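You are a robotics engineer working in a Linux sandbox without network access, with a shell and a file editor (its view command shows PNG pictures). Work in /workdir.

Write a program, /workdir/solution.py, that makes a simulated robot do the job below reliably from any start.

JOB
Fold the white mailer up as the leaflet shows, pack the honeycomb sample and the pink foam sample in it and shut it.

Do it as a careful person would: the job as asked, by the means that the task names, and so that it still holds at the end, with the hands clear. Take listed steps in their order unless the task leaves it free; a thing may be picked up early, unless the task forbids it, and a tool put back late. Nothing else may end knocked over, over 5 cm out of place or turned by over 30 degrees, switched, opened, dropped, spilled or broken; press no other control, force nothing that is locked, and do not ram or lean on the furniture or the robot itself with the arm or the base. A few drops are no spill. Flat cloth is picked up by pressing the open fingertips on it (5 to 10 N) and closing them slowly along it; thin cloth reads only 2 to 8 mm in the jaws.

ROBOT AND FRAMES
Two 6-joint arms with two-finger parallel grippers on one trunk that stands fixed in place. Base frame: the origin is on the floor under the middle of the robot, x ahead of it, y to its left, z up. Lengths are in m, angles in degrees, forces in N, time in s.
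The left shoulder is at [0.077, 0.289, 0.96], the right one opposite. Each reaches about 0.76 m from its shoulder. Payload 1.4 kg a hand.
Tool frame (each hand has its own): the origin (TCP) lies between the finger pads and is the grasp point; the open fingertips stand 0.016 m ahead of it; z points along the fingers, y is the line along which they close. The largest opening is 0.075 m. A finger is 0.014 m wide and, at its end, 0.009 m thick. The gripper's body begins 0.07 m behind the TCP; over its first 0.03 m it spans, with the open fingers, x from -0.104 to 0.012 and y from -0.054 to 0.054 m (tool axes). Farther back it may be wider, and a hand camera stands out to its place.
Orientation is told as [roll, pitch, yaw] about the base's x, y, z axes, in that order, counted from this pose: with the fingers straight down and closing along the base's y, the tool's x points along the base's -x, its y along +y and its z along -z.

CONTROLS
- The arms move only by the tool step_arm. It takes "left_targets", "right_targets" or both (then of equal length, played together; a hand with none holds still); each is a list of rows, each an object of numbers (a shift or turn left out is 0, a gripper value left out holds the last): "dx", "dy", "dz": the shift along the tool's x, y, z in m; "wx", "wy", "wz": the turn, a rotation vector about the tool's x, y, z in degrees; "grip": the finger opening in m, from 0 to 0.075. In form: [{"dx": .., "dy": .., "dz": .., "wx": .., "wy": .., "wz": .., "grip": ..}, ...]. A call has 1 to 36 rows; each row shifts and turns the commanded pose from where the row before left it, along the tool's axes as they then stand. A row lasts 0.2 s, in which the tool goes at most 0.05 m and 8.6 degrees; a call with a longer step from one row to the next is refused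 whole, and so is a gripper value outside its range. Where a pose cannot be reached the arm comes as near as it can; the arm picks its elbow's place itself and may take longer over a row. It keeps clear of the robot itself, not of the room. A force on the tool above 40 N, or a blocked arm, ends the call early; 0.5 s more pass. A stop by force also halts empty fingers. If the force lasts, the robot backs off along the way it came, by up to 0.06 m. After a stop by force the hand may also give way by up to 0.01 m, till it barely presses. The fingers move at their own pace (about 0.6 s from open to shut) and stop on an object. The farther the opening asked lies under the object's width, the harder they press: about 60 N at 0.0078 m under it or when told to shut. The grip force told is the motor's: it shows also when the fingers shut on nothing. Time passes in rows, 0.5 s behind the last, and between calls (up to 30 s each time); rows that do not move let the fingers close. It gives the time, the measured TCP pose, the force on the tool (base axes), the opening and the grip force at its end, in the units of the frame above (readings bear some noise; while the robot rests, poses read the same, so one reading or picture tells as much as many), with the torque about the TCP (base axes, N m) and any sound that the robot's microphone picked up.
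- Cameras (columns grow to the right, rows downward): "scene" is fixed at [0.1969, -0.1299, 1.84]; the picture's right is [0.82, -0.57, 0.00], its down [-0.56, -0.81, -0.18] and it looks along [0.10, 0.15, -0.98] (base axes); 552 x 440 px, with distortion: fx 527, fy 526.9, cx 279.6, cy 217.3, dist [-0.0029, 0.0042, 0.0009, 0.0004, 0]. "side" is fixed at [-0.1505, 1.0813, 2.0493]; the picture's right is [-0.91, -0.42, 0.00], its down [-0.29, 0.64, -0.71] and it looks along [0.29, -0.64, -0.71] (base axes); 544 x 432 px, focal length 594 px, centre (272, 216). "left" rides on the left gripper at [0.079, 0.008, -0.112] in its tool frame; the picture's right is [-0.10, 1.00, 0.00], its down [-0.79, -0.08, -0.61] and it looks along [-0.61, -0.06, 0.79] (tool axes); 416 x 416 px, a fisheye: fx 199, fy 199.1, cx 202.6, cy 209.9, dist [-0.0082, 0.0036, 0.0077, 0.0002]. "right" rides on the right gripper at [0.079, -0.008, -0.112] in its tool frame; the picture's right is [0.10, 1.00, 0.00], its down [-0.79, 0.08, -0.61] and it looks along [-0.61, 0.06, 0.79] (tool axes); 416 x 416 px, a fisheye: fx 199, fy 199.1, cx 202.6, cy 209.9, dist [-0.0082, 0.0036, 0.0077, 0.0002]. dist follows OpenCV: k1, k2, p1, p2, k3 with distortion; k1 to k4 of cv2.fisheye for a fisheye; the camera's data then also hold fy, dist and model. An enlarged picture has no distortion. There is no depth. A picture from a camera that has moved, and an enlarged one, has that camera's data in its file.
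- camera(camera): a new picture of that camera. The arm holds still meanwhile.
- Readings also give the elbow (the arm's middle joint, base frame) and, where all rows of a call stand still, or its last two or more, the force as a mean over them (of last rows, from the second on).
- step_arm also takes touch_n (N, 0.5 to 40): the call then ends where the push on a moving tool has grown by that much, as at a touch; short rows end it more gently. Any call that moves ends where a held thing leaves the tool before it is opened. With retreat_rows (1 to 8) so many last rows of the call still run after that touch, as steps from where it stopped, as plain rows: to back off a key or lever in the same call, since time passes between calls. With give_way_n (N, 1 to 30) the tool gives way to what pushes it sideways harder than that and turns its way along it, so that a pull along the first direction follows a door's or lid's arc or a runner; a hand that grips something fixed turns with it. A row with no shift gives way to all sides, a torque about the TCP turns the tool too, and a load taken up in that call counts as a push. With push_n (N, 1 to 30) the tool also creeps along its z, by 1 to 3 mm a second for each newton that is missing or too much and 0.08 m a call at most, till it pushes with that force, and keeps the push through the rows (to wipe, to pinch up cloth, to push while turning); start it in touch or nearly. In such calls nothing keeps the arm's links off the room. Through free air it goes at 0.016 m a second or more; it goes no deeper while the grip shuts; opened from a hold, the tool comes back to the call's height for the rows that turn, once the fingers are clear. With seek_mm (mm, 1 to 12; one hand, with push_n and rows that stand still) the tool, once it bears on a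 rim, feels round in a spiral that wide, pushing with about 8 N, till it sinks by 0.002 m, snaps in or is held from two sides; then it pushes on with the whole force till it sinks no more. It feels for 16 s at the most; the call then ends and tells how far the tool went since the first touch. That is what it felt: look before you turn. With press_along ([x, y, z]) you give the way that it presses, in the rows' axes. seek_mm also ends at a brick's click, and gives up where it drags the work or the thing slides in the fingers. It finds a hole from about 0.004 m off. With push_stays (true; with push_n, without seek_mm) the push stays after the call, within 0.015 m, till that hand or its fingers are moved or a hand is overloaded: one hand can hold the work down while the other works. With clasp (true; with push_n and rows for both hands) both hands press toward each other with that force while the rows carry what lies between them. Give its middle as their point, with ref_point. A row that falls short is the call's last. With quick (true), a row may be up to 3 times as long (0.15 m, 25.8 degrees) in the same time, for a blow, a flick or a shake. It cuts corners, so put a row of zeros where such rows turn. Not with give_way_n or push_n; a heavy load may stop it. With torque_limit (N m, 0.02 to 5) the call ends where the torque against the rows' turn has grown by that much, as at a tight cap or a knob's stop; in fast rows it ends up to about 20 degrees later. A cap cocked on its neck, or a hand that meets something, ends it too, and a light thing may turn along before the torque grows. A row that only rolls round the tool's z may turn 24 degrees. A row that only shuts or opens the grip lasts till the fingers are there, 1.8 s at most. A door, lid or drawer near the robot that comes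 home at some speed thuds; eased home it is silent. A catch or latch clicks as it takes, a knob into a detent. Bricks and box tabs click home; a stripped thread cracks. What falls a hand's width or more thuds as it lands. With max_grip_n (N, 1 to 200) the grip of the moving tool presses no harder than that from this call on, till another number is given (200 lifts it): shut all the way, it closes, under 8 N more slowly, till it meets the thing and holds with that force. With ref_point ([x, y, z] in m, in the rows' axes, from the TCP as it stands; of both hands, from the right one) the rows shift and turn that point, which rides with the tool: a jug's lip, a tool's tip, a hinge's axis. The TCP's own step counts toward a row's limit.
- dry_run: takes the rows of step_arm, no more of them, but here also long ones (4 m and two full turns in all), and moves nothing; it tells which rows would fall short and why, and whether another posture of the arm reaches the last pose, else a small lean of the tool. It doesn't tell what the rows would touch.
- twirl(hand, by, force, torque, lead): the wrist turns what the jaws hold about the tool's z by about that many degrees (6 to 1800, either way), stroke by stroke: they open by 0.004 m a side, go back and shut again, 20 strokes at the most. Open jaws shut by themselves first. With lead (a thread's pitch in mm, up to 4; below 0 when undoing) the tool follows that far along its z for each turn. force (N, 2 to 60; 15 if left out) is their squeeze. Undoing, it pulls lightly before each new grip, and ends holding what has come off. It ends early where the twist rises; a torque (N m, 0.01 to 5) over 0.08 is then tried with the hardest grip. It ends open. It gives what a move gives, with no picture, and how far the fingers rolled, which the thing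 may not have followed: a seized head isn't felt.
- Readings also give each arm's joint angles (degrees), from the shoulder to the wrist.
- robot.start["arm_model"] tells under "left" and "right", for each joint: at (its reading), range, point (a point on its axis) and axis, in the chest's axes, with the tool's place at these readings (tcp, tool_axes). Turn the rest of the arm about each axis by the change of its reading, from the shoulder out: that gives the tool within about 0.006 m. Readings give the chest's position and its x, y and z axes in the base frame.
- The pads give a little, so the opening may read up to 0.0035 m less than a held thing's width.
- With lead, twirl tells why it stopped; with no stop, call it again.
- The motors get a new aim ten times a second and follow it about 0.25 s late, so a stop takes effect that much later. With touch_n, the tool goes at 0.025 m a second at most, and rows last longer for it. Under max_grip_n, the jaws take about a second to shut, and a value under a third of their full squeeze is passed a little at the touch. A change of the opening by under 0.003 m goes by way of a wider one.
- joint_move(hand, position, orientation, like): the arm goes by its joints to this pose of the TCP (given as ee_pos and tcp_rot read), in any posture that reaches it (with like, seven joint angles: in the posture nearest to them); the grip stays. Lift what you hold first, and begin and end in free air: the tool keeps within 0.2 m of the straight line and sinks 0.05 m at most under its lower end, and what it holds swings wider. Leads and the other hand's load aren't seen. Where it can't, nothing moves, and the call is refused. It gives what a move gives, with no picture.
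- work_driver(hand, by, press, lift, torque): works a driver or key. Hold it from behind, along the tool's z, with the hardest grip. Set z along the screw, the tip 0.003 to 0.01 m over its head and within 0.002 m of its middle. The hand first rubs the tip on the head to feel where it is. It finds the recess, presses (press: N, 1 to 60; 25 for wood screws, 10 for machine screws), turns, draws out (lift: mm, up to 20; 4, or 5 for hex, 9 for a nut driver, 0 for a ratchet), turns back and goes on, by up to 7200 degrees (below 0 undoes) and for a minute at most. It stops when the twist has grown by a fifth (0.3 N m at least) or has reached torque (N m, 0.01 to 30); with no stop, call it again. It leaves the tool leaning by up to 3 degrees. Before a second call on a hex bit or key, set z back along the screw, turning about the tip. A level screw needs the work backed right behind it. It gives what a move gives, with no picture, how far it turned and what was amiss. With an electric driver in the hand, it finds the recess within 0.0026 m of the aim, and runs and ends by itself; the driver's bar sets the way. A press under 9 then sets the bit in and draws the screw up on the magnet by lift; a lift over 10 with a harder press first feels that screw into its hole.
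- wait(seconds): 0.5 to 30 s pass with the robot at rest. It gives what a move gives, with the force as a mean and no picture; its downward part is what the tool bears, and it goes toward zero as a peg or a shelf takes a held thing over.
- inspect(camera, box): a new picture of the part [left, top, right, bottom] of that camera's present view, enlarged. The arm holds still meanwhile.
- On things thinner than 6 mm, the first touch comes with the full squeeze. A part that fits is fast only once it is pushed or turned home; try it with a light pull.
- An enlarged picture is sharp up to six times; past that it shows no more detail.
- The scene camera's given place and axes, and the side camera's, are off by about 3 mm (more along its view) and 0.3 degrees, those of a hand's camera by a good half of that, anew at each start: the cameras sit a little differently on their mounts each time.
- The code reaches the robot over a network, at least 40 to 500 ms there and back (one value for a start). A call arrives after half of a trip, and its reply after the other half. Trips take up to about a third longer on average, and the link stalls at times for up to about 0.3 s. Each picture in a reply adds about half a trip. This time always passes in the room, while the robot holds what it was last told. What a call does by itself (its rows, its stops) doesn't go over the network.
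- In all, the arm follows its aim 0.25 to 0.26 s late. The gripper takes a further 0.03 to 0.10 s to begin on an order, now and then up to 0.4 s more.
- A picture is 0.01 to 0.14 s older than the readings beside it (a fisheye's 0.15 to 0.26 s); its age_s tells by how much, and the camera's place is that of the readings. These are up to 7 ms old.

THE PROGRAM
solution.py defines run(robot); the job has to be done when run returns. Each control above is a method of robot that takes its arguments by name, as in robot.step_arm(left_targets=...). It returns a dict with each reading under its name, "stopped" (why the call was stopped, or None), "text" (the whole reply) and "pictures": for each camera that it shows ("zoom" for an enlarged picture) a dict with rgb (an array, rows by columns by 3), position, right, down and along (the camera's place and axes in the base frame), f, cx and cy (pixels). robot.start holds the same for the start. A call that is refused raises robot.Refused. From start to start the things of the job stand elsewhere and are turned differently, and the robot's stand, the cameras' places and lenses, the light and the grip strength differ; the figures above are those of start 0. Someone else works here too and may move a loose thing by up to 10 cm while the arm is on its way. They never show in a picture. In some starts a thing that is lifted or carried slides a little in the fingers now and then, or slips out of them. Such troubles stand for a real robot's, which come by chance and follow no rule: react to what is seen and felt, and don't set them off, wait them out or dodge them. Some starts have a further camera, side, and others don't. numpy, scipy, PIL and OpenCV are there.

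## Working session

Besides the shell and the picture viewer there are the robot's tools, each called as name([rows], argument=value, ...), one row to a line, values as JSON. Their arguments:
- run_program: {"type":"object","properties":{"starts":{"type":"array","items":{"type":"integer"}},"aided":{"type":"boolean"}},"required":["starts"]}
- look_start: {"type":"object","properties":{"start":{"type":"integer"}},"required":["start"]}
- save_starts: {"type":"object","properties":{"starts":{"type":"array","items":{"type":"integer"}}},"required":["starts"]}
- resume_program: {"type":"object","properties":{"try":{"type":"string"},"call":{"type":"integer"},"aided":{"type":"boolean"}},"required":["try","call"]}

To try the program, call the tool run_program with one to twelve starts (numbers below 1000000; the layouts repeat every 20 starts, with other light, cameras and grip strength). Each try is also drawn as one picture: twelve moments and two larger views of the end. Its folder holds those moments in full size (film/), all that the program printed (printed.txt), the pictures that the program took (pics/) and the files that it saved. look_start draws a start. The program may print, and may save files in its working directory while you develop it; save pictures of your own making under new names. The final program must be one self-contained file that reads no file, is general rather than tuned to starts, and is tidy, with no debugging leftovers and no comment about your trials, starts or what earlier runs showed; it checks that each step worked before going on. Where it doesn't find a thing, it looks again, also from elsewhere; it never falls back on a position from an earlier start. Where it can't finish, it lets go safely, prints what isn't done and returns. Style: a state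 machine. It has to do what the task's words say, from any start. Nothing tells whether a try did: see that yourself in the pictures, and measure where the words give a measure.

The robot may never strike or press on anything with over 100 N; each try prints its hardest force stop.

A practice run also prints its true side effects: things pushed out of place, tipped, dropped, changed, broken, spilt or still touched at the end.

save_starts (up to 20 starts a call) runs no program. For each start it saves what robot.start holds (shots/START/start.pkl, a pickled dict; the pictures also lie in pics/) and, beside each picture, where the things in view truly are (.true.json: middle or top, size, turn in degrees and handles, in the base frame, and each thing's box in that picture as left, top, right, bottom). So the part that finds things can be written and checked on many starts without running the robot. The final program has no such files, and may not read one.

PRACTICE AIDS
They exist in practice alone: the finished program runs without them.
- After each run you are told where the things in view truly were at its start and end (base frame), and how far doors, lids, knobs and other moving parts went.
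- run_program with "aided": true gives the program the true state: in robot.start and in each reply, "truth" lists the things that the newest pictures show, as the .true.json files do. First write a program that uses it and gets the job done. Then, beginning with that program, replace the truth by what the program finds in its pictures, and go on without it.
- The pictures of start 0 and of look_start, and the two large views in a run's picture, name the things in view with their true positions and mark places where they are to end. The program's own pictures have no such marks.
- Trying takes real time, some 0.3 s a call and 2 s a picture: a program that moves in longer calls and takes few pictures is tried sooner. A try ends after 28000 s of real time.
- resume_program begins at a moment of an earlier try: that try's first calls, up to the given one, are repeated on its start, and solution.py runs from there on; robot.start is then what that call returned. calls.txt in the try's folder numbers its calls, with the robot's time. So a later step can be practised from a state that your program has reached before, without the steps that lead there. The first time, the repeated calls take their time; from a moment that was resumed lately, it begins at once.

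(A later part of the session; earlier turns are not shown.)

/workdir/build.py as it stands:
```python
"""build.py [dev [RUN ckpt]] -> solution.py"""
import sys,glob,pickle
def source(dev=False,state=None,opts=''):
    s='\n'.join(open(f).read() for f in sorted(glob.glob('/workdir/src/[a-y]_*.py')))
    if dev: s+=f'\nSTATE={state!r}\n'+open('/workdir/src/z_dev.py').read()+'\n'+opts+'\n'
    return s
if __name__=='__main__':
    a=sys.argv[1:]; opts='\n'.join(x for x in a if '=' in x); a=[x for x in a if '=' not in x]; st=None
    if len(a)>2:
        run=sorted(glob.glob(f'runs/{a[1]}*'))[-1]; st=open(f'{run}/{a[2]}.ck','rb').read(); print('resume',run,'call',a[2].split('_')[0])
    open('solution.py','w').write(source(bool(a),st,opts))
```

run_program(starts=[212,217,218], aided=true)

```text
start 212: the program ran to its end; ended at 1023 s after 462 calls; force stops 1, the hardest at 40 N; side effects: none; picture: runs/076_start212/film.png
truly, at the start (base frame, m): white mailer middle [0.37, 0.199, 0.741], turned -115.0 degrees; honeycomb sample middle [0.368, -0.232, 0.749], turned -121.0 degrees; white mailer inside top [0.374, 0.198, 0.743], turned -115.0 degrees; pink foam sample middle [0.492, -0.073, 0.748], turned -169.0 degrees; white mailer front wall middle [0.297, 0.233, 0.741], turned to 0.0 degrees (shut 90.0, open 0.0); white mailer left front ear middle [0.346, 0.339, 0.741], turned to -0.0 degrees (shut 90.0, open 0.0); white mailer right front ear middle [0.249, 0.126, 0.741], turned to -0.0 degrees (shut 90.0, open 0.0); white mailer back wall middle [0.444, 0.166, 0.741], turned to -0.0 degrees (shut 90.0, open 0.0); white mailer left outer wall middle [0.423, 0.316, 0.741], turned to -0.0 degrees (shut 90.0, open 0.0); white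 mailer right outer wall middle [0.317, 0.083, 0.741], turned to -0.0 degrees (shut 90.0, open 0.0); white mailer left wall top middle [0.437, 0.346, 0.741], turned to -0.0 degrees (shut 90.0, open 0.0); white mailer right wall top middle [0.303, 0.053, 0.741], turned to -0.0 degrees (shut 90.0, open 0.0); white mailer left back ear middle [0.491, 0.273, 0.741], turned to 0.0 degrees (shut 90.0, open 0.0); white mailer right back ear middle [0.393, 0.06, 0.741], turned to 0.0 degrees (shut 90.0, open 0.0); white mailer left inner wall middle [0.45, 0.375, 0.741], turned to -0.0 degrees (shut 90.0, open 0.0); white mailer right inner wall middle [0.29, 0.024, 0.741], turned to -0.0 degrees (shut 90.0, open 0.0)
truly, at the end (base frame, m): white mailer middle [0.387, 0.106, 0.741], turned -85.0 degrees; honeycomb sample middle [0.388, 0.11, 0.752], turned -85.0 degrees; white mailer inside top [0.391, 0.106, 0.743], turned -85.0 degrees; pink foam sample middle [0.529, -0.096, 0.748], turned -180.0 degrees; white mailer left lid wing middle [0.435, 0.219, 0.85], turned to -0.2 degrees (shut 90.0, open 0.0); white mailer right lid wing middle [0.455, 0.003, 0.85], turned to -0.1 degrees (shut 90.0, open 0.0); white mailer right wall top middle [0.396, 0.011, 0.801], turned to 80.2 degrees (shut 90.0, open 0.0); white mailer left wall top middle [0.379, 0.201, 0.801], turned to 81.4 degrees (shut 90.0, open 0.0); white mailer right outer wall middle [0.396, 0.008, 0.771], turned to 89.6 degrees (shut 90.0, open 0.0); white mailer left outer wall middle [0.379, 0.204, 0.771], turned to 89.6 degrees (shut 90.0, open 0.0); white mailer right front ear middle [0.366, 0.008, 0.77], turned to 89.4 degrees (shut 90.0, open 0.0); white mailer right inner wall middle [0.395, 0.015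, 0.773], turned to 99.0 degrees (shut 90.0, open 0.0); white mailer left inner wall middle [0.379, 0.197, 0.773], turned to 97.8 degrees (shut 90.0, open 0.0); white mailer left front ear middle [0.349, 0.198, 0.77], turned to 89.4 degrees (shut 90.0, open 0.0); white mailer right back ear middle [0.426, 0.014, 0.771], turned to 89.4 degrees (shut 90.0, open 0.0); white mailer left back ear middle [0.409, 0.203, 0.771], turned to 89.4 degrees (shut 90.0, open 0.0)
truly, parts that move: white mailer front wall turns from 90 (shut) to 0 (open) degrees: 0 at the start, 0 to 142.4 on the way, 88.3 at the end; white mailer left front ear turns from 90 (shut) to 0 (open) degrees: -0 at the start, -12.5 to 142.6 on the way, 89.4 at the end; white mailer right front ear turns from 90 (shut) to 0 (open) degrees: -0 at the start, -12.5 to 144.9 on the way, 89.4 at the end; white mailer back wall turns from 90 (shut) to 0 (open) degrees: -0 at the start, -0 to 138 on the way, 87.1 at the end; white mailer left outer wall turns from 90 (shut) to 0 (open) degrees: -0 at the start, -0 to 90.3 on the way, 89.6 at the end; white mailer right outer wall turns from 90 (shut) to 0 (open) degrees: -0 at the start, -0.1 to 90 on the way, 89.6 at the end; white mailer left wall top turns from 90 (shut) to 0 (open) degrees: -0 at the start, -0 to 98.4 on the way, 81.4 at the end; white mailer right wall top turns from 90 (shut) to 0 (open) degrees: -0 at the start, -0 to 96.1 on the way, 80.2 at the end
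place_blank: stopped in row 15 (left hand): the force on the tool passed its limit at 40 N (the readings are from after the stop); the commanded pose is now the measured one
END pack foam {'place_blank': 3}

start 217: the program ran to its end; ended at 1116 s after 441 calls; force stops 0; side effects: none; picture: runs/076_start217/film.png
truly, at the start (base frame, m): white mailer middle [0.335, 0.203, 0.741], turned -83.0 degrees; honeycomb sample middle [0.384, -0.205, 0.749], turned -142.0 degrees; white mailer inside top [0.338, 0.204, 0.743], turned -83.0 degrees; pink foam sample middle [0.404, -0.076, 0.748], turned 30.0 degrees; white mailer back wall middle [0.415, 0.214, 0.741], turned to -0.0 degrees (shut 90.0, open 0.0); white mailer front wall middle [0.254, 0.193, 0.741], turned to 0.0 degrees (shut 90.0, open 0.0); white mailer left outer wall middle [0.318, 0.33, 0.741], turned to -0.0 degrees (shut 90.0, open 0.0); glue pot middle [0.596, -0.55, 1.009], turned 90.0 degrees; white mailer right outer wall middle [0.351, 0.076, 0.741], turned to -0.0 degrees (shut 90.0, open 0.0); white mailer left back ear middle [0.399, 0.33, 0.741], turned to 0.0 degrees (shut 90.0, open 0.0); white mailer left front ear middle [0.241, 0.31, 0.741], turned to -0.0 degrees (shut 90.0, open 0.0); white mailer right back ear middle [0.428, 0.097, 0.741], turned to 0.0 degrees (shut 90.0, open 0.0); white mailer right front ear middle [0.27, 0.077, 0.741], turned to -0.0 degrees (shut 90.0, open 0.0); white mailer left wall top middle [0.314, 0.363, 0.741], turned to -0.0 degrees (shut 90.0, open 0.0); white mailer lid middle [0.494, 0.224, 0.741], turned to -0.0 degrees (shut 90.0, open 0.0); white mailer right wall top middle [0.355, 0.044, 0.741], turned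 to -0.0 degrees (shut 90.0, open 0.0)
truly, at the end (base frame, m): white mailer middle [0.383, 0.104, 0.741], turned -85.0 degrees; honeycomb sample middle [0.385, 0.106, 0.752], turned -85.0 degrees; white mailer inside top [0.387, 0.104, 0.743], turned -85.0 degrees; pink foam sample middle [0.53, -0.136, 0.748], turned 30.0 degrees; white mailer left lid wing middle [0.432, 0.217, 0.85], turned to -0.0 degrees (shut 90.0, open 0.0); white mailer right lid wing middle [0.45, 0.0, 0.85], turned to 0.2 degrees (shut 90.0, open 0.0); white mailer right wall top middle [0.391, 0.009, 0.801], turned to 80.6 degrees (shut 90.0, open 0.0); white mailer left wall top middle [0.375, 0.199, 0.801], turned to 80.3 degrees (shut 90.0, open 0.0); white mailer right outer wall middle [0.391, 0.006, 0.771], turned to 89.6 degrees (shut 90.0, open 0.0); white mailer left outer wall middle [0.375, 0.202, 0.771], turned to 89.6 degrees (shut 90.0, open 0.0); white mailer right inner wall middle [0.391, 0.013, 0.773], turned to 98.7 degrees (shut 90.0, open 0.0); white mailer right front ear middle [0.362, 0.007, 0.77], turned to 89.4 degrees (shut 90.0, open 0.0); white mailer left inner wall middle [0.376, 0.195, 0.773], turned to 98.9 degrees (shut 90.0, open 0.0); white mailer left front ear middle [0.346, 0.196, 0.77], turned to 89.4 degrees (shut 90.0, open 0.0); white mailer right back ear middle [0.421, 0.011, 0.771], turned to 89.4 degrees (shut 90.0, open 0.0); white mailer left back ear middle [0.406, 0.201, 0.771], turned to 89.4 degrees (shut 90.0, open 0.0)
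truly, parts that move: white mailer back wall turns from 90 (shut) to 0 (open) degrees: -0 at the start, -0 to 138.3 on the way, 87.1 at the end; white mailer front wall turns from 90 (shut) to 0 (open) degrees: 0 at the start, 0 to 145.5 on the way, 89.3 at the end; white mailer left outer wall turns from 90 (shut) to 0 (open) degrees: -0 at the start, -0 to 90.3 on the way, 89.6 at the end; white mailer right outer wall turns from 90 (shut) to 0 (open) degrees: -0 at the start, -0.1 to 90.4 on the way, 89.6 at the end; white mailer left back ear turns from 90 (shut) to 0 (open) degrees: 0 at the start, -1.2 to 142.1 on the way, 89.4 at the end; white mailer left front ear turns from 90 (shut) to 0 (open) degrees: -0 at the start, -20.8 to 147.6 on the way, 89.4 at the end; white mailer right back ear turns from 90 (shut) to 0 (open) degrees: 0 at the start, -5.4 to 140.4 on the way, 89.4 at the end; white mailer right front ear turns from 90 (shut) to 0 (open) degrees: -0 at the start, -20.8 to 145.2 on the way, 89.4 at the end
END pack foam {'make_room foam': 3}

start 218: the program ran to its end; ended at 1125 s after 464 calls; force stops 0; side effects: none; picture: runs/076_start218/film.png
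truly, at the start (base frame, m): white mailer middle [0.456, 0.037, 0.741], turned -74.0 degrees; honeycomb sample middle [0.381, -0.276, 0.749], turned -162.0 degrees; white mailer inside top [0.46, 0.038, 0.743], turned -74.0 degrees; pink foam sample middle [0.539, -0.329, 0.748], turned -54.0 degrees; white mailer left inner wall middle [0.404, 0.223, 0.741], turned to -0.0 degrees (shut 90.0, open 0.0); white mailer left wall top middle [0.413, 0.192, 0.741], turned to -0.0 degrees (shut 90.0, open 0.0); white mailer left outer wall middle [0.421, 0.16, 0.741], turned to -0.0 degrees (shut 90.0, open 0.0); white mailer left front ear middle [0.348, 0.128, 0.741], turned to -0.0 degrees (shut 90.0, open 0.0); white mailer left back ear middle [0.501, 0.171, 0.741], turned to 0.0 degrees (shut 90.0, open 0.0); white mailer left lid wing middle [0.581, 0.185, 0.741], turned to 0.0 degrees (shut 90.0, open 0.0); glue pot middle [0.696, -0.65, 1.009], turned 90.0 degrees
truly, at the end (base frame, m): white mailer middle [0.376, -0.016, 0.741], turned -88.0 degrees; honeycomb sample middle [0.383, 0.014, 0.752], turned -87.0 degrees; white mailer inside top [0.38, -0.016, 0.743], turned -88.0 degrees; pink foam sample middle [0.539, -0.329, 0.748], turned -54.0 degrees; white mailer right lid wing middle [0.444, -0.122, 0.85], turned to -0.0 degrees (shut 90.0, open 0.0); white mailer right wall top middle [0.379, -0.111, 0.801], turned to 83.1 degrees (shut 90.0, open 0.0); white mailer right outer wall middle [0.379, -0.114, 0.771], turned to 89.5 degrees (shut 90.0, open 0.0); white mailer right front ear middle [0.347, -0.112, 0.772], turned to 89.4 degrees (shut 90.0, open 0.0); white mailer right inner wall middle [0.378, -0.107, 0.773], turned to 96.2 degrees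 (shut 90.0, open 0.0); white mailer right back ear middle [0.411, -0.11, 0.772], turned to 89.4 degrees (shut 90.0, open 0.0); white mailer lid middle [0.441, -0.014, 0.85], turned to 0.5 degrees (shut 90.0, open 0.0); white mailer tuck flap middle [0.449, -0.014, 0.925], turned to 0.5 degrees (shut 90.0, open 0.0); white mailer left lid wing middle [0.437, 0.095, 0.85], turned to -0.2 degrees (shut 90.0, open 0.0); white mailer front wall middle [0.321, -0.017, 0.771], turned to 84.1 degrees (shut 90.0, open 0.0); white mailer back wall middle [0.431, -0.014, 0.771], turned to 82.8 degrees (shut 90.0, open 0.0); white mailer left wall top middle [0.373, 0.079, 0.801], turned to 81.4 degrees (shut 90.0, open 0.0)
truly, parts that move: white mailer left inner wall turns from 90 (shut) to 0 (open) degrees: -0 at the start, -0 to 110.6 on the way, 97.8 at the end; white mailer left wall top turns from 90 (shut) to 0 (open) degrees: -0 at the start, -0.2 to 99.3 on the way, 81.4 at the end; white mailer left outer wall turns from 90 (shut) to 0 (open) degrees: -0 at the start, -0 to 90.4 on the way, 89.5 at the end; white mailer left front ear turns from 90 (shut) to 0 (open) degrees: -0 at the start, -20.2 to 143.4 on the way, 89.4 at the end; white mailer left back ear turns from 90 (shut) to 0 (open) degrees: 0 at the start, -1.2 to 141.6 on the way, 89.4 at the end; white mailer left lid wing turns from 90 (shut) to 0 (open) degrees: 0 at the start, -1 to 11 on the way, -0.2 at the end; white mailer right front ear turns from 90 (shut) to 0 (open) degrees: -0 at the start, -20.2 to 140.5 on the way, 89.4 at the end; white mailer front wall turns from 90 (shut) to 0 (open) degrees: 0 at the start, 0 to 145.3 on the way, 84.1 at the end
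END pack foam {'check_packed honeycomb': 6}
```

```bash
cd /workdir && python build.py && cmp solution.py solution_073.py && echo same; W=220 ./lg 076_start218 pack | grep -vE "search|follow" | head -150
```

```text
same
===== 363 pack honeycomb t=932
366 pinch_front l[-82 -59 93] e[1 0 0] r0 f0 g31.8/0 W3 fr=86 ba=88 | [0.1 0.3] 0.0
367 pinch_front l[-50 -54 32] e[0 0 0] r0 f0 g31.8/0 W2 fr=86 ba=88 | [0.1 0.2] -0.1
368 pinch_front l[-50 -44 34] e[0 8 2] r2 f0 g2.6/55 W3 fr=87 ba=88 | [2.2 7.8] -0.8
369 hold_front l[-50 -47 32] e[0 4 0] r1 f1 g2.6/56 W3 fr=88 ba=88 | [-0. 5.] -0.1
372 hold_front l[-50 -49 31] e[0 3 -1] r1 f9 g2.6/56 W9 fr=89 ba=88 | [0.3 4.4] 0.0
373 home r[230 -9 129] e[0 1 -2] r0 f0 g0.0/39 W4 fr=89 ba=88 | [0.2 4.3] -0.0
   track 0.024 0.46
  ERR [ 1.1 -0.6  0.1] 
377 LOOK [385.3  99.5 -84.8] fr=87 ba=88
378 let_go l[-51 -56 31] e[1 0 0] r0 f0 g30.5/0 W1 fr=89 ba=88 | [-0.7 -1. ] -0.1
379 let_go l[-82 -56 94] e[2 1 0] r1 f0 g30.5/0 W2 fr=89 ba=88 | [-0.6 -1. ] -0.1
380 home l[-230 -9 130] e[0 1 0] r0 f0 g0.0/39 W2 fr=89 ba=88 | [-0.6 -1. ] -0.0
   track 0.024 0.71
  ERR [ 0.9 -0.2 -0.1] 
384 LOOK [385.2  99.8 -85. ] fr=87 ba=88
385 find_sample r[258 -137 211] e[-1 2 1] r1 f0 g75.0/0 W2 fr=89 ba=88 | [-0.3 -0.9] 0.1
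388 carry r[373 -44 114] e[-1 -1 -1] r1 f0 g75.0/0 W1 fr=89 ba=88 | [-0.3 -0.9] 0.1
389 carry r[373 -44 50] e[-1 -1 0] r0 f0 g75.0/0 W2 fr=89 ba=88 | [-0.3 -0.9] 0.1
391 carry r[373 -39 29] e[-1 0 -1] r0 f0 g75.0/0 W2 fr=89 ba=88 | [-0.3 -0.9] 0.1
392 carry r[373 -39 6] e[-1 0 1] r0 f0 g75.0/0 W3 fr=89 ba=88 | [-0.3 -0.9] 0.1
394 carry r[373 -38 40] e[-1 1 0] r0 f0 g53.3/15 W3 fr=89 ba=88 | [-0.3 -0.9] 0.1
395 carry r[189 -38 101] e[-1 2 1] r0 f0 g53.3/15 W3 fr=89 ba=88 | [-0.3 -0.8] 0.1
398 carry r[0 -8 97] e[0 1 1] r0 f0 g53.3/15 W5 fr=89 ba=88 | [-0.3 -0.9] 0.1
399 carry r[-6 4 26] e[-6 0 15] r1 f0 g53.3/15 W9 fr=89 ba=88 | [-5. 3.5] -0.2
403 carry r[2 -7 93] e[2 2 -3] r1 f0 g63.2/0 W3 fr=84 ba=83 | [0.4 -15.6] -1.5
===== 403 check_packed honeycomb t=1015
406 check_packed r[1 -8 94] e[1 1 -2] r0 f0 g63.0/0 W3 fr=84 ba=83 | [50. -11.1] -2.1
408 check_packed r[171 -40 109] e[1 1 -1] r0 f0 g63.0/0 W4 fr=84 ba=83 | [50. -11.1] -2.1
409 home r[230 -8 131] e[0 2 1] r0 f0 g0.0/43 W4 fr=84 ba=83 | [50. -11.1] -2.1
   track 0.024 0.67
  ERR [ 0.2 -0.2 -0.1] 
413 LOOK [378.6  48.8 -87.2] fr=84 ba=82 li=2
===== 413 check_packed honeycomb t=1028
416 check_packed r[171 -40 109] e[1 0 -1] r1 f0 g0.0/43 W3 fr=84 ba=83 | [-0.3 -0.2] 0.1
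417 check_packed r[-1 -8 97] e[-1 1 1] r0 f0 g62.3/0 W3 fr=84 ba=83 | [-0.2 -0.1] 0.0
419 slide r[-35 10 115] e[-4 1 2] r1 f0 g0.0/39 W5 fr=84 ba=83 | [-0.3 -0.1] 0.1
420 press r[-30 6 24] e[1 -3 -5] r1 f0 g0.0/39 W2 fr=84 ba=83 | [-0.2 -0.1] 0.0
421 press r[-30 6 22] e[2 -3 -1] r1 f5 g0.0/39 W7 fr=84 ba=83 | [-0.2 -0.1] 0.0
422 slide r[4 1 21] e[5 -4 -1] r2 f6 g0.0/39 W6 fr=84 ba=83 | [32.1 -5.1] -0.6
423 slide r[2 3 115] e[-2 2 3] r1 f0 g0.0/38 W2 fr=84 ba=83 | [32.1 -5.1] -0.6
===== 423 check_packed honeycomb t=1051
426 check_packed r[0 -11 94] e[-1 -2 -2] r1 f0 g62.9/0 W4 fr=84 ba=83 | [32.1 -5.2] -0.6
428 check_packed r[170 -39 109] e[0 1 -1] r0 f0 g62.9/0 W3 fr=84 ba=83 | [32.1 -5.1] -0.6
429 home r[229 -9 130] e[-1 1 0] r0 f0 g0.0/38 W4 fr=84 ba=83 | [32.1 -5.1] -0.6
   track 0.024 0.67
  ERR [-0.5 -0.9  0.1] 
433 LOOK [374.6  15.6 -87.8] fr=85 ba=81 li=2
===== 433 check_packed honeycomb t=1064
436 check_packed r[170 -40 109] e[0 0 -1] r0 f0 g0.0/39 W3 fr=84 ba=83 | [-0.9 0.5] -0.1
437 check_packed r[-1 -8 97] e[-1 1 1] r0 f0 g63.2/0 W4 fr=84 ba=83 | [-0.9 0.5] -0.0
439 slide r[-34 10 114] e[-3 1 1] r1 f0 g0.0/39 W5 fr=84 ba=83 | [-0.9 0.5] -0.0
440 press r[-30 6 25] e[1 -3 -4] r0 f0 g0.0/39 W2 fr=84 ba=83 | [-0.9 0.5] -0.0
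441 press r[-29 5 22] e[2 -4 -1] r1 f5 g0.0/39 W7 fr=84 ba=83 | [-0.9 0.5] -0.0
442 slide r[4 1 21] e[4 -4 -1] r2 f6 g0.0/39 W8 fr=84 ba=83 | [30.6 -3.7] -0.5
443 slide r[2 3 113] e[-2 2 2] r0 f0 g0.0/39 W3 fr=84 ba=83 | [30.6 -3.7] -0.5
===== 443 check_packed honeycomb t=1088
446 check_packed r[0 -10 94] e[0 -1 -2] r1 f0 g63.0/0 W4 fr=84 ba=83 | [30.6 -3.7] -0.5
448 check_packed r[171 -39 110] e[1 1 0] r0 f0 g63.0/0 W2 fr=84 ba=83 | [30.5 -3.7] -0.5
449 home r[229 -9 131] e[-1 1 1] r0 f0 g0.1/37 W3 fr=84 ba=83 | [30.5 -3.7] -0.5
   track 0.024 0.66
  ERR [-0.9 -1.  -0. ] 
453 LOOK [371.2 -16.1 -88.3] fr=85 ba=81 li=2
===== 453 check_packed honeycomb t=1101
456 check_packed r[171 -40 109] e[1 0 -1] r0 f0 g0.1/38 W3 fr=84 ba=83 | [-1. 0.9] 0.0
457 check_packed r[-1 -9 97] e[-1 0 1] r0 f0 g63.3/0 W4 fr=84 ba=83 | [-0.9 0.9] 0.0
459 check_packed r[170 -41 110] e[0 -1 0] r0 f0 g63.3/0 W2 fr=84 ba=83 | [-1. 0.9] 0.0
460 home r[229 -9 130] e[-1 1 0] r0 f0 g0.2/43 W3 fr=84 ba=83 | [-1. 0.9] 0.0
   track 0.024 0.66
  ERR [-0.9 -1.  -0.1] 
464 LOOK [371.2 -16.1 -88.3] fr=85 ba=81 li=2
```

```bash
cd /workdir && W=220 ./lg 076_start212 place_blank calibrate | grep -vE "search|follow" | head -80; ls; ls -d */ | tail -30
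```

```text
===== 67 place_blank t=114
70 drag l[-134 16 12] e[1 0 -3] r0 f0 g0.1/42 W2 r[138 13 12] e[3 -3 -3] r1 f0 g0.0/40 W1  | [-0. 0.1] 0.0
71 drag l[-133 14 2] e[2 -2 -2] r1 f9 g0.1/41 W10 r[140 13 4] e[5 -4 0] r1 f9 g0.0/40 W10  | [-0. 0.1] 0.0
   ! 72 step_ ['stopped in row 15 (left hand): the force on the tool passed its limit at 40 N (the readings are from after the stop); the commanded pose is now the 
   F ('left', [-2.1, -0.1, 0.1], [-2.8, 33.9, 0.0, 115.9, 31.8, 91.8, -1.0]) ('right', [-0.1, -0.1, 3.1], [46.9, 47.6, 0.0, 88.9, 22.2, 89.7, 0.6])
72 drag l[-102 -68 1] e[-13 16 -3] r2 f10 g0.1/0 W2 r[127 76 5] e[7 -10 1] r2 f10 g0.0/40 W3  | [10.1 -4.5] 25.6
TROUBLE stopped in row 15 (left hand): the force on the tool passed its limit at 40 N (the readings are from after the stop); the commanded pose is now the measured one
75 back_off l[-103 -64 75] e[-1 2 1] r0 f0 g0.1/0 W2  | [10. -4.4] 25.7
76 back_off l[-231 -67 218] e[-2 0 0] r1 f0 g0.1/0 W5  | [10. -4.4] 25.7
77 home l[-229 -10 129] e[0 0 -1] r0 f0 g0.1/0 W6  | [10. -4.4] 25.7
78 back_off r[153 69 73] e[1 2 0] r0 f0 g0.0/39 W5  | [10. -4.4] 25.7
79 back_off r[229 66 217] e[-1 -1 -3] r1 f0 g0.0/40 W4  | [10. -4.4] 25.7
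80 home r[233 -9 127] e[3 1 -3] r1 f0 g0.0/39 W2  | [10. -4.4] 25.7
81 recover l[-229 -9 129] e[0 1 -1] r0 f0 g0.1/0 W6 r[233 -9 125] e[3 1 -5] r1 f0 g0.0/39 W2  | [10. -4.4] 25.7
   track 0.024 -0.15
   track 0.15 0.8
  ERR [-0.  -0.3  0. ] 
86 LOOK [360.6 188.6 -89.3] 
===== 86 place_blank t=149
89 drag l[-134 16 12] e[1 -2 -3] r0 f0 g0.1/0 W1 r[135 17 11] e[0 -1 -4] r1 f0 g0.0/40 W2  | [-0.3 0. ] -0.0
90 drag l[-134 17 1] e[1 -1 -3] r0 f9 g0.1/0 W8 r[136 15 4] e[1 -3 0] r1 f9 g0.0/39 W10  | [-0.3 0. ] -0.0
91 drag l[-124 -21 1] e[2 -4 -3] r2 f10 g0.1/0 W9 r[142 30 4] e[2 2 0] r2 f10 g0.0/39 W12  | [6.6 -5.2] 6.7
92 drag l[-123 -19 51] e[1 2 0] r0 f0 g0.1/0 W2 r[140 30 54] e[-3 0 0] r0 f0 g0.0/39 W2  | [6.8 -5.2] 6.7
93 home l[-233 -9 130] e[-3 1 0] r0 f0 g0.1/0 W2 r[231 -9 128] e[1 1 -2] r0 f0 g0.0/39 W4  | [-0.8 5.6] -1.5
   track 0.024 0.76
  ERR [ 0.5 -0.1 -0. ] 
97 LOOK [355.9 181.6 -82.5] 
===== 97 place_blank t=170
===== 99 calibrate fine t=175
build.py
cal.pkl
cal0.py
cal1.py
cal2.py
cal3.py
cal4.py
cal5.py
col0.py
col1.py
col2.py
col3.py
dd
dry.py
dry2.py
e.py
endsheet.py
ev0.py
ev1.py
ev2.py
ev3.py
ev4.py
ev5.py
geo.py
k1.py
kin0.py
lg
lib4.py
lib_t.py
lk.py
lst.py
mk.py
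model.py
off.py
old
opt.py
p1.py
p2.py
p3.py
pics
rect.py
rep.py
runs
sh2.py
sh3.py
sheet.py
shots
solution.py
solution_073.py
src
src_072
src_ctx11
src_ctx12
start0
t1.py
t2.py
t3.py
t4.py
t5.py
t6.py
t7.py
t8.py
tab.py
tk1.py
tk2.py
top.py
tv1.py
tv2.py
v
vis0.py
old/
pics/
runs/
shots/
src/
src_072/
src_ctx11/
src_ctx12/
start0/
v/
```

```bash
cd /workdir && grep -n "def " src/e_job.py && sed -n '/def find_sample/,/def set_aside/p' src/e_job.py
```

```text
37:def steps_from(state):
41:def closing_stations(lid, tuck):
49:def near(pose, place, mm, degrees):
53:def sample_rim(pose, margin=0):
58:def blank_covers(place, points, margin):
64:def brushes(mailer, path):
76:def table_grid(xs, ys):
83:    def __init__(self, robot):
92:    def look(self, **expected):
99:    def home(self, *hands):
103:    def press(self, hand, spot, force):
107:    def unpress(self, hand, spot):
110:    def hold_flap(self):
115:    def fingertip(self, hand, p):
120:    def drag(self, place):
122:        def finger(hand, pose):
139:    def meet_edge(self, hand, spot, along, force):
156:    def lift_by_edge(self, hand, panel, point, hinge, folds_at, axes_at, angles, forces):
161:        def edge(angle):
164:        def at(angle, share=1):
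176:    def front_grip(self, hand, angle=90, grip=0):
180:    def pinch_front(self, hand, angle, gap):
189:    def hold_front(self, hand, place, angle=90, gap=45):
201:    def let_go(self, hand, gap, back):
209:    def bring_to(self, place, mm=25, degrees=6):
216:    def riding(self, hand):
220:        def ride():
226:    def hold_for_side(self, holder):
228:        def lid_grip(angle, grip=0):
247:    def lift_side_flap(self, hand):
264:    def roll_inner_wall(self, hand):
269:        def axes(slant):
272:        def at(roll):
290:    def side_grip(self, hand, z, grip=None, push=0, u=95):
294:    def latch(self, hand, gaps):
310:    def find_sample(self, name):
321:    def table_seen(self, points):
325:    def sample_grip(pose, floor, grasp):
331:    def over_mailer(self, goal, slant):
334:    def route(self, pose, goal, floor, grasp):
343:    def choose_grasp(self, pose, goal, floor):
357:    def carry(self, name, pose, goal, floor):
383:    def slide(self, first, shift):
392:    def set_aside(self, name, pose, suits):
412:    def __init__(self, robot):
416:    def survey(self):
434:    def choose_place(self):
443:    def calibrate(self, kind):
460:    def make_room(self, name):
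462:        def well_placed(pose, margin=10):
482:    def place_blank(self):
488:    def lift_back(self):
518:    def tip_blank(self):
531:    def fold_front(self):
540:        def at(tilt, angle, grip=0, push=0, moment=0):
565:    def fold_back(self):
573:        def at(angle, gap=0):
594:    def fold_ears(self, hand):
604:            def at(angle, gap=0):
622:    def fold_side(self, hand):
651:    def packed_pose(self):
654:    def pack(self, name):
665:    def check_packed(self, name):
687:    def fold_tuck(self):
695:        def at(angle, grip=None, moment=0):
712:    def fold_wing(self, hand):
720:        def at(out, ahead, grip, force=(0, 0), spin=0):
741:    def shut_lid(self):
750:        def stop(z, gap=0):
753:        def steer(station, gap=0):
762:        def press(lid, grip, push=0):
799:    def back_off(self, back):
817:    def recover(self, state):
830:    def step(self, state):
850:def run(robot):
    def find_sample(self, name):
        """Looks for a sample on the table, from one place after another."""
        for lookout in LOOKOUTS['right']:
            self.move('right', way(lookout, FINGERS_DOWN, 75), rest=5, **BRISK)
            self.views = [self.eyes.hand('right'), self.eyes.overhead()]
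            pose, score = max((search(sample_probes(view, name, 0), (0.42, 0, 0), (0.27, 0.47, 89), (0.015, 0.015, 15))
                               for view in self.views), key=lambda found: found[1])
            if score > 0.42 and self.table_seen(sample_rim(pose, 20)).mean() > 0.35:
                return pose
        return None

    def table_seen(self, points):
        return np.max([view.read(view.maps['table'], view.project(points)) for view in self.views], 0) > 0.5

    @staticmethod
    def sample_grip(pose, floor, grasp):
        """In the mailer, the hand leans a little away from the lid."""
        spin, slant = grasp
        away = 9 if floor else 0
        return Frame(pose + [0, 0, spin]).way((0, 0, floor + 5 + away / 3), turn(x=away) @ lean(90, -slant, 0))

    def over_mailer(self, goal, slant):
        return self.sample_grip(np.r_[Frame(goal).point((0, -14, 0))[:2], goal[2]], 88, (0, slant))

    def route(self, pose, goal, floor, grasp):
        """Where the hand takes a sample up, turns it, comes over its goal and sets it down."""
        take, put = self.sample_grip(pose, 0, grasp), self.sample_grip(goal, floor, (0, grasp[1]))
        beside = Frame(goal).point((190, -45, 0)) if floor else (take.p + put.p) / 2
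        between = self.sample_grip(np.r_[beside[:2], self.arms['right'].bearing(beside)[0] - 180], 0, (0, grasp[1]))
        if floor:
            return take, between.raised(95), self.over_mailer(goal, grasp[1]), put
        return take, between.raised(35), put.raised(35), put

    def choose_grasp(self, pose, goal, floor):
        """A spin and slant with which the right hand can carry a sample, over the table and clear of the mailer."""
        mailer = Mailer([*Frame(goal).point((0, -5, 0))[:2], goal[2]], OPEN_BOX) if floor else self.box
        for slant in (30, 20, 10, 40, 0, -10, -20):
            for spin in (0, 180):
                take, between, above, put = self.route(pose, goal, floor, (spin, slant))
                bulk = np.vstack([end.p + HAND_TIPS @ end.R.T for end in (take, put)])
                path = [way(LOOKOUTS['right'][0], FINGERS_DOWN), take.raised(110), take, take.raised(35), between]
                if (((bulk[:, 0] < 0.3) | (bulk[:, 1] > self.table_end + 0.02)).all()
                        and self.arms['right'].reaches([take.raised(80), take, put.raised(70), put])
                        and not brushes(mailer, path if floor else path + [above, put])):
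                    return spin, slant
        return None

    def carry(self, name, pose, goal, floor):
        """Takes a sample to a goal, unless it turns out to have been moved or slips out of the jaws."""
        arm, grasp = self.arms['right'], self.choose_grasp(pose, goal, floor)
        self.move('right', self.sample_grip(pose, 0, grasp).opened(75).raised(110), **BRISK)
        self.move('right', self.sample_grip(pose, 0, grasp).raised(45), rest=5)
        view = self.eyes.hand('right')
        glare = view.read(view.clipped, view.project(sample_rim(pose, -10))).mean() > 0.4
        seen, score = search(sample_probes(view, name, 0, glare), pose, (0.03, 0.03, 20), (0.006, 0.006, 6))
        if score < 0.35 or not near(seen, pose, 20, 15):
            self.move('right', self.sample_grip(pose, 0, grasp).raised(110), **BRISK)
            return False
        take, between, above, put = self.route(seen, goal, floor, grasp)
        self.move('right', take.raised(25))
        self.rig.settle('right')
        self.move('right', take, step=6)
        self.rig.settle('right')
        self.rig.grip('right', 0, 15)
        for target in (take.raised(35), between, above, put):
            if 46 < arm.opening < 60:
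                self.move('right', target, step=6 if target is put else 15)
                self.rig.settle('right', 2)
        self.rig.grip('right', 63)
        end = way(*arm.tip(arm.wanted))
        self.move('right', above if norm(end.p - put.p) < 0.001 else end.raised(35), step=10, rest=5)
        return True

    def slide(self, first, shift):
        """Slides a sample with a fingertip on it."""
        drag = 3 * unit(shift) - 5 * UP
        self.move('right', first.raised(90), **BRISK)
        self.press('right', first, (0, 0, -5))
        self.move('right', first.pushing(drag), first.moved(shift).pushing(drag), step=8)
        end = way(*self.arms['right'].tip())
        self.move('right', end.pressing(3), end.raised(2), end.raised(90))

    def set_aside(self, name, pose, suits):
```

```bash
cd /workdir && sed -n '/    def pack(/,/    def fold_tuck(/p' src/e_job.py; ls runs/076_start218 runs/076_start218/pics | tail -50; W=260 ./lg 076_start218 pack | sed -n '14,34p'
```

```text
    def pack(self, name):
        """Lays a sample into the mailer."""
        self.bring_to(self.place_for_packing, 12, 4)
        pose = self.find_sample(name)
        if pose is None:
            return NEXT
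        if not self.choose_grasp(pose, self.packed_pose(), STACK[name]):
            self.set_aside(name, pose, lambda goal: self.choose_grasp(goal, self.packed_pose(), STACK[name]))
            return AGAIN
        return NEXT if self.carry(name, pose, self.packed_pose(), STACK[name]) else AGAIN

    def check_packed(self, name):
        """Looks into the mailer: the sample must lie clear of where the wings and the tuck will go."""
        goal, before = self.packed_pose(), self.box.pose
        above = self.over_mailer(goal, 30).opened(63)
        beside = self.box.way((170, -40, 110), lean(70, -30, 5))
        if norm(self.arms['right'].tip()[0] - above.p) > 0.1:
            self.move('right', beside, **BRISK)
        self.move('right', above, rest=5)
        probes = sample_probes(self.eyes.hand('right'), name, STACK[name])
        pose, score = search(probes, goal, (0.036, 0.06, 42), (0.006, 0.006, 6))
        u, v, _ = self.box.local(sample_rim(pose)).T
        if score > 0.3 and (np.abs(u).max() > 80 or v.min() < -41) and self.tries < 5:
            top = self.sample_grip(np.r_[pose[:2], goal[2]], STACK[name] + SAMPLE_HEIGHT[name] - 6, (0, 20))
            self.slide(top.opened(0), np.r_[(goal - pose)[:2], 0])
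            return AGAIN
        self.move('right', beside, **BRISK)
        self.home('right')
        self.look()
        if not near(self.box.pose, before, 12, 5):
            return AGAIN
        return NEXT if score > 0.3 else f'pack {name}'

    def fold_tuck(self):
426_zoom.json
426_zoom.png
431_left.json
431_left.png
432_right.json
432_right.png
433_zoom.json
433_zoom.png
435_right.json
435_right.png
436_scene.json
436_scene.png
439_right.json
439_right.png
456_right.json
456_right.png
461_left.json
461_left.png
462_right.json
462_right.png
463_zoom.json
463_zoom.png
468_right.json
468_right.png
477_right.json
477_right.png
481_left.json
481_left.png
482_right.json
482_right.png
483_zoom.json
483_zoom.png
488_right.json
488_right.png
498_right.json
498_right.png
502_left.json
502_left.png
503_right.json
503_right.png
504_zoom.json
504_zoom.png
509_right.json
509_right.png
513_left.json
513_left.png
514_right.json
514_right.png
515_zoom.json
515_zoom.png
380 home l[-230 -9 130] e[0 1 0] r0 f0 g0.0/39 W2 fr=89 ba=88 | [-0.6 -1. ] -0.0
   search [0.384, 0.099, -84.82] 0.67 hone [  -7.2 -373.9  -77.2] 0.749 0
   track 0.024 0.71
  ERR [ 0.9 -0.2 -0.1] 
384 LOOK [385.2  99.8 -85. ] fr=87 ba=88
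385 find_sample r[258 -137 211] e[-1 2 1] r1 f0 g75.0/0 W2 fr=89 ba=88 | [-0.3 -0.9] 0.1
   search [0.379, -0.277, 18.889] 0.46 hone [  -1.7    1.4 -180.9] 0.749 0
   search [0.375, -0.276, 18.889] 0.57 hone [   2.1    0.9 -180.9] 0.749 0
388 carry r[373 -44 114] e[-1 -1 -1] r1 f0 g75.0/0 W1 fr=89 ba=88 | [-0.3 -0.9] 0.1
389 carry r[373 -44 50] e[-1 -1 0] r0 f0 g75.0/0 W2 fr=89 ba=88 | [-0.3 -0.9] 0.1
   search [0.378, -0.277, 19.556] 0.57 hone [  -1.2    1.5 -181.6] 0.749 0
391 carry r[373 -39 29] e[-1 0 -1] r0 f0 g75.0/0 W2 fr=89 ba=88 | [-0.3 -0.9] 0.1
392 carry r[373 -39 6] e[-1 0 1] r0 f0 g75.0/0 W3 fr=89 ba=88 | [-0.3 -0.9] 0.1
394 carry r[373 -38 40] e[-1 1 0] r0 f0 g53.3/15 W3 fr=89 ba=88 | [-0.3 -0.9] 0.1
395 carry r[189 -38 101] e[-1 2 1] r0 f0 g53.3/15 W3 fr=89 ba=88 | [-0.3 -0.8] 0.1
398 carry r[0 -8 97] e[0 1 1] r0 f0 g53.3/15 W5 fr=89 ba=88 | [-0.3 -0.9] 0.1
399 carry r[-6 4 26] e[-6 0 15] r1 f0 g53.3/15 W9 fr=89 ba=88 | [-5. 3.5] -0.2
403 carry r[2 -7 93] e[2 2 -3] r1 f0 g63.2/0 W3 fr=84 ba=83 | [0.4 -15.6] -1.5
===== 403 check_packed honeycomb t=1015
406 check_packed r[1 -8 94] e[1 1 -2] r0 f0 g63.0/0 W3 fr=84 ba=83 | [50. -11.1] -2.1
   search [0.385, 0.081, -86.321] 0.58 hone [ 0.8 -0.2  0.3] 0.752 0
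```

```bash
cd /workdir && grep -nE "^(39[5-9]|40[0-9]|41[0-9]|42[0-3]) " runs/076_start218/calls.txt | cut -c1-200; grep -n -A30 "^398 carry" runs/076_start218/printed.txt | cut -c1-260; ls runs/076_start218/pics | grep -E "^(39|40|41|42)" | grep png; ls runs/076_start218/film
```

```text
395:395 995.2 s step_arm
396:396 996.6 s step_arm
397:397 998.0 s step_arm
398:398 1001.8 s step_arm
399:399 1006.1 s step_arm
400:400 1007.5 s step_arm
401:401 1008.9 s step_arm
402:402 1011.5 s step_arm
403:403 1015.1 s step_arm
404:404 1016.1 s joint_move
405:405 1017.1 s joint_move
406:406 1019.1 s step_arm
407:407 1019.4 s camera
408:408 1022.2 s step_arm
409:409 1026.4 s step_arm
410:410 1027.7 s wait
411:411 1028.0 s camera
412:412 1028.5 s camera
413:413 1029.2 s inspect
414:414 1032.6 s joint_move
415:415 1033.6 s joint_move
416:416 1036.8 s step_arm
417:417 1040.5 s step_arm
418:418 1040.8 s camera
419:419 1042.7 s step_arm
420:420 1044.7 s step_arm
421:421 1046.3 s step_arm
422:422 1048.5 s step_arm
423:423 1051.4 s step_arm
407_left.png
408_right.png
409_zoom.png
424_left.png
425_right.png
426_zoom.png
00_0s.png
01_33s.png
02_72s.png
03_107s.png
04_166s.png
05_241s.png
06_370s.png
07_529s.png
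08_702s.png
09_830s.png
10_975s.png
11_1125s.png
```

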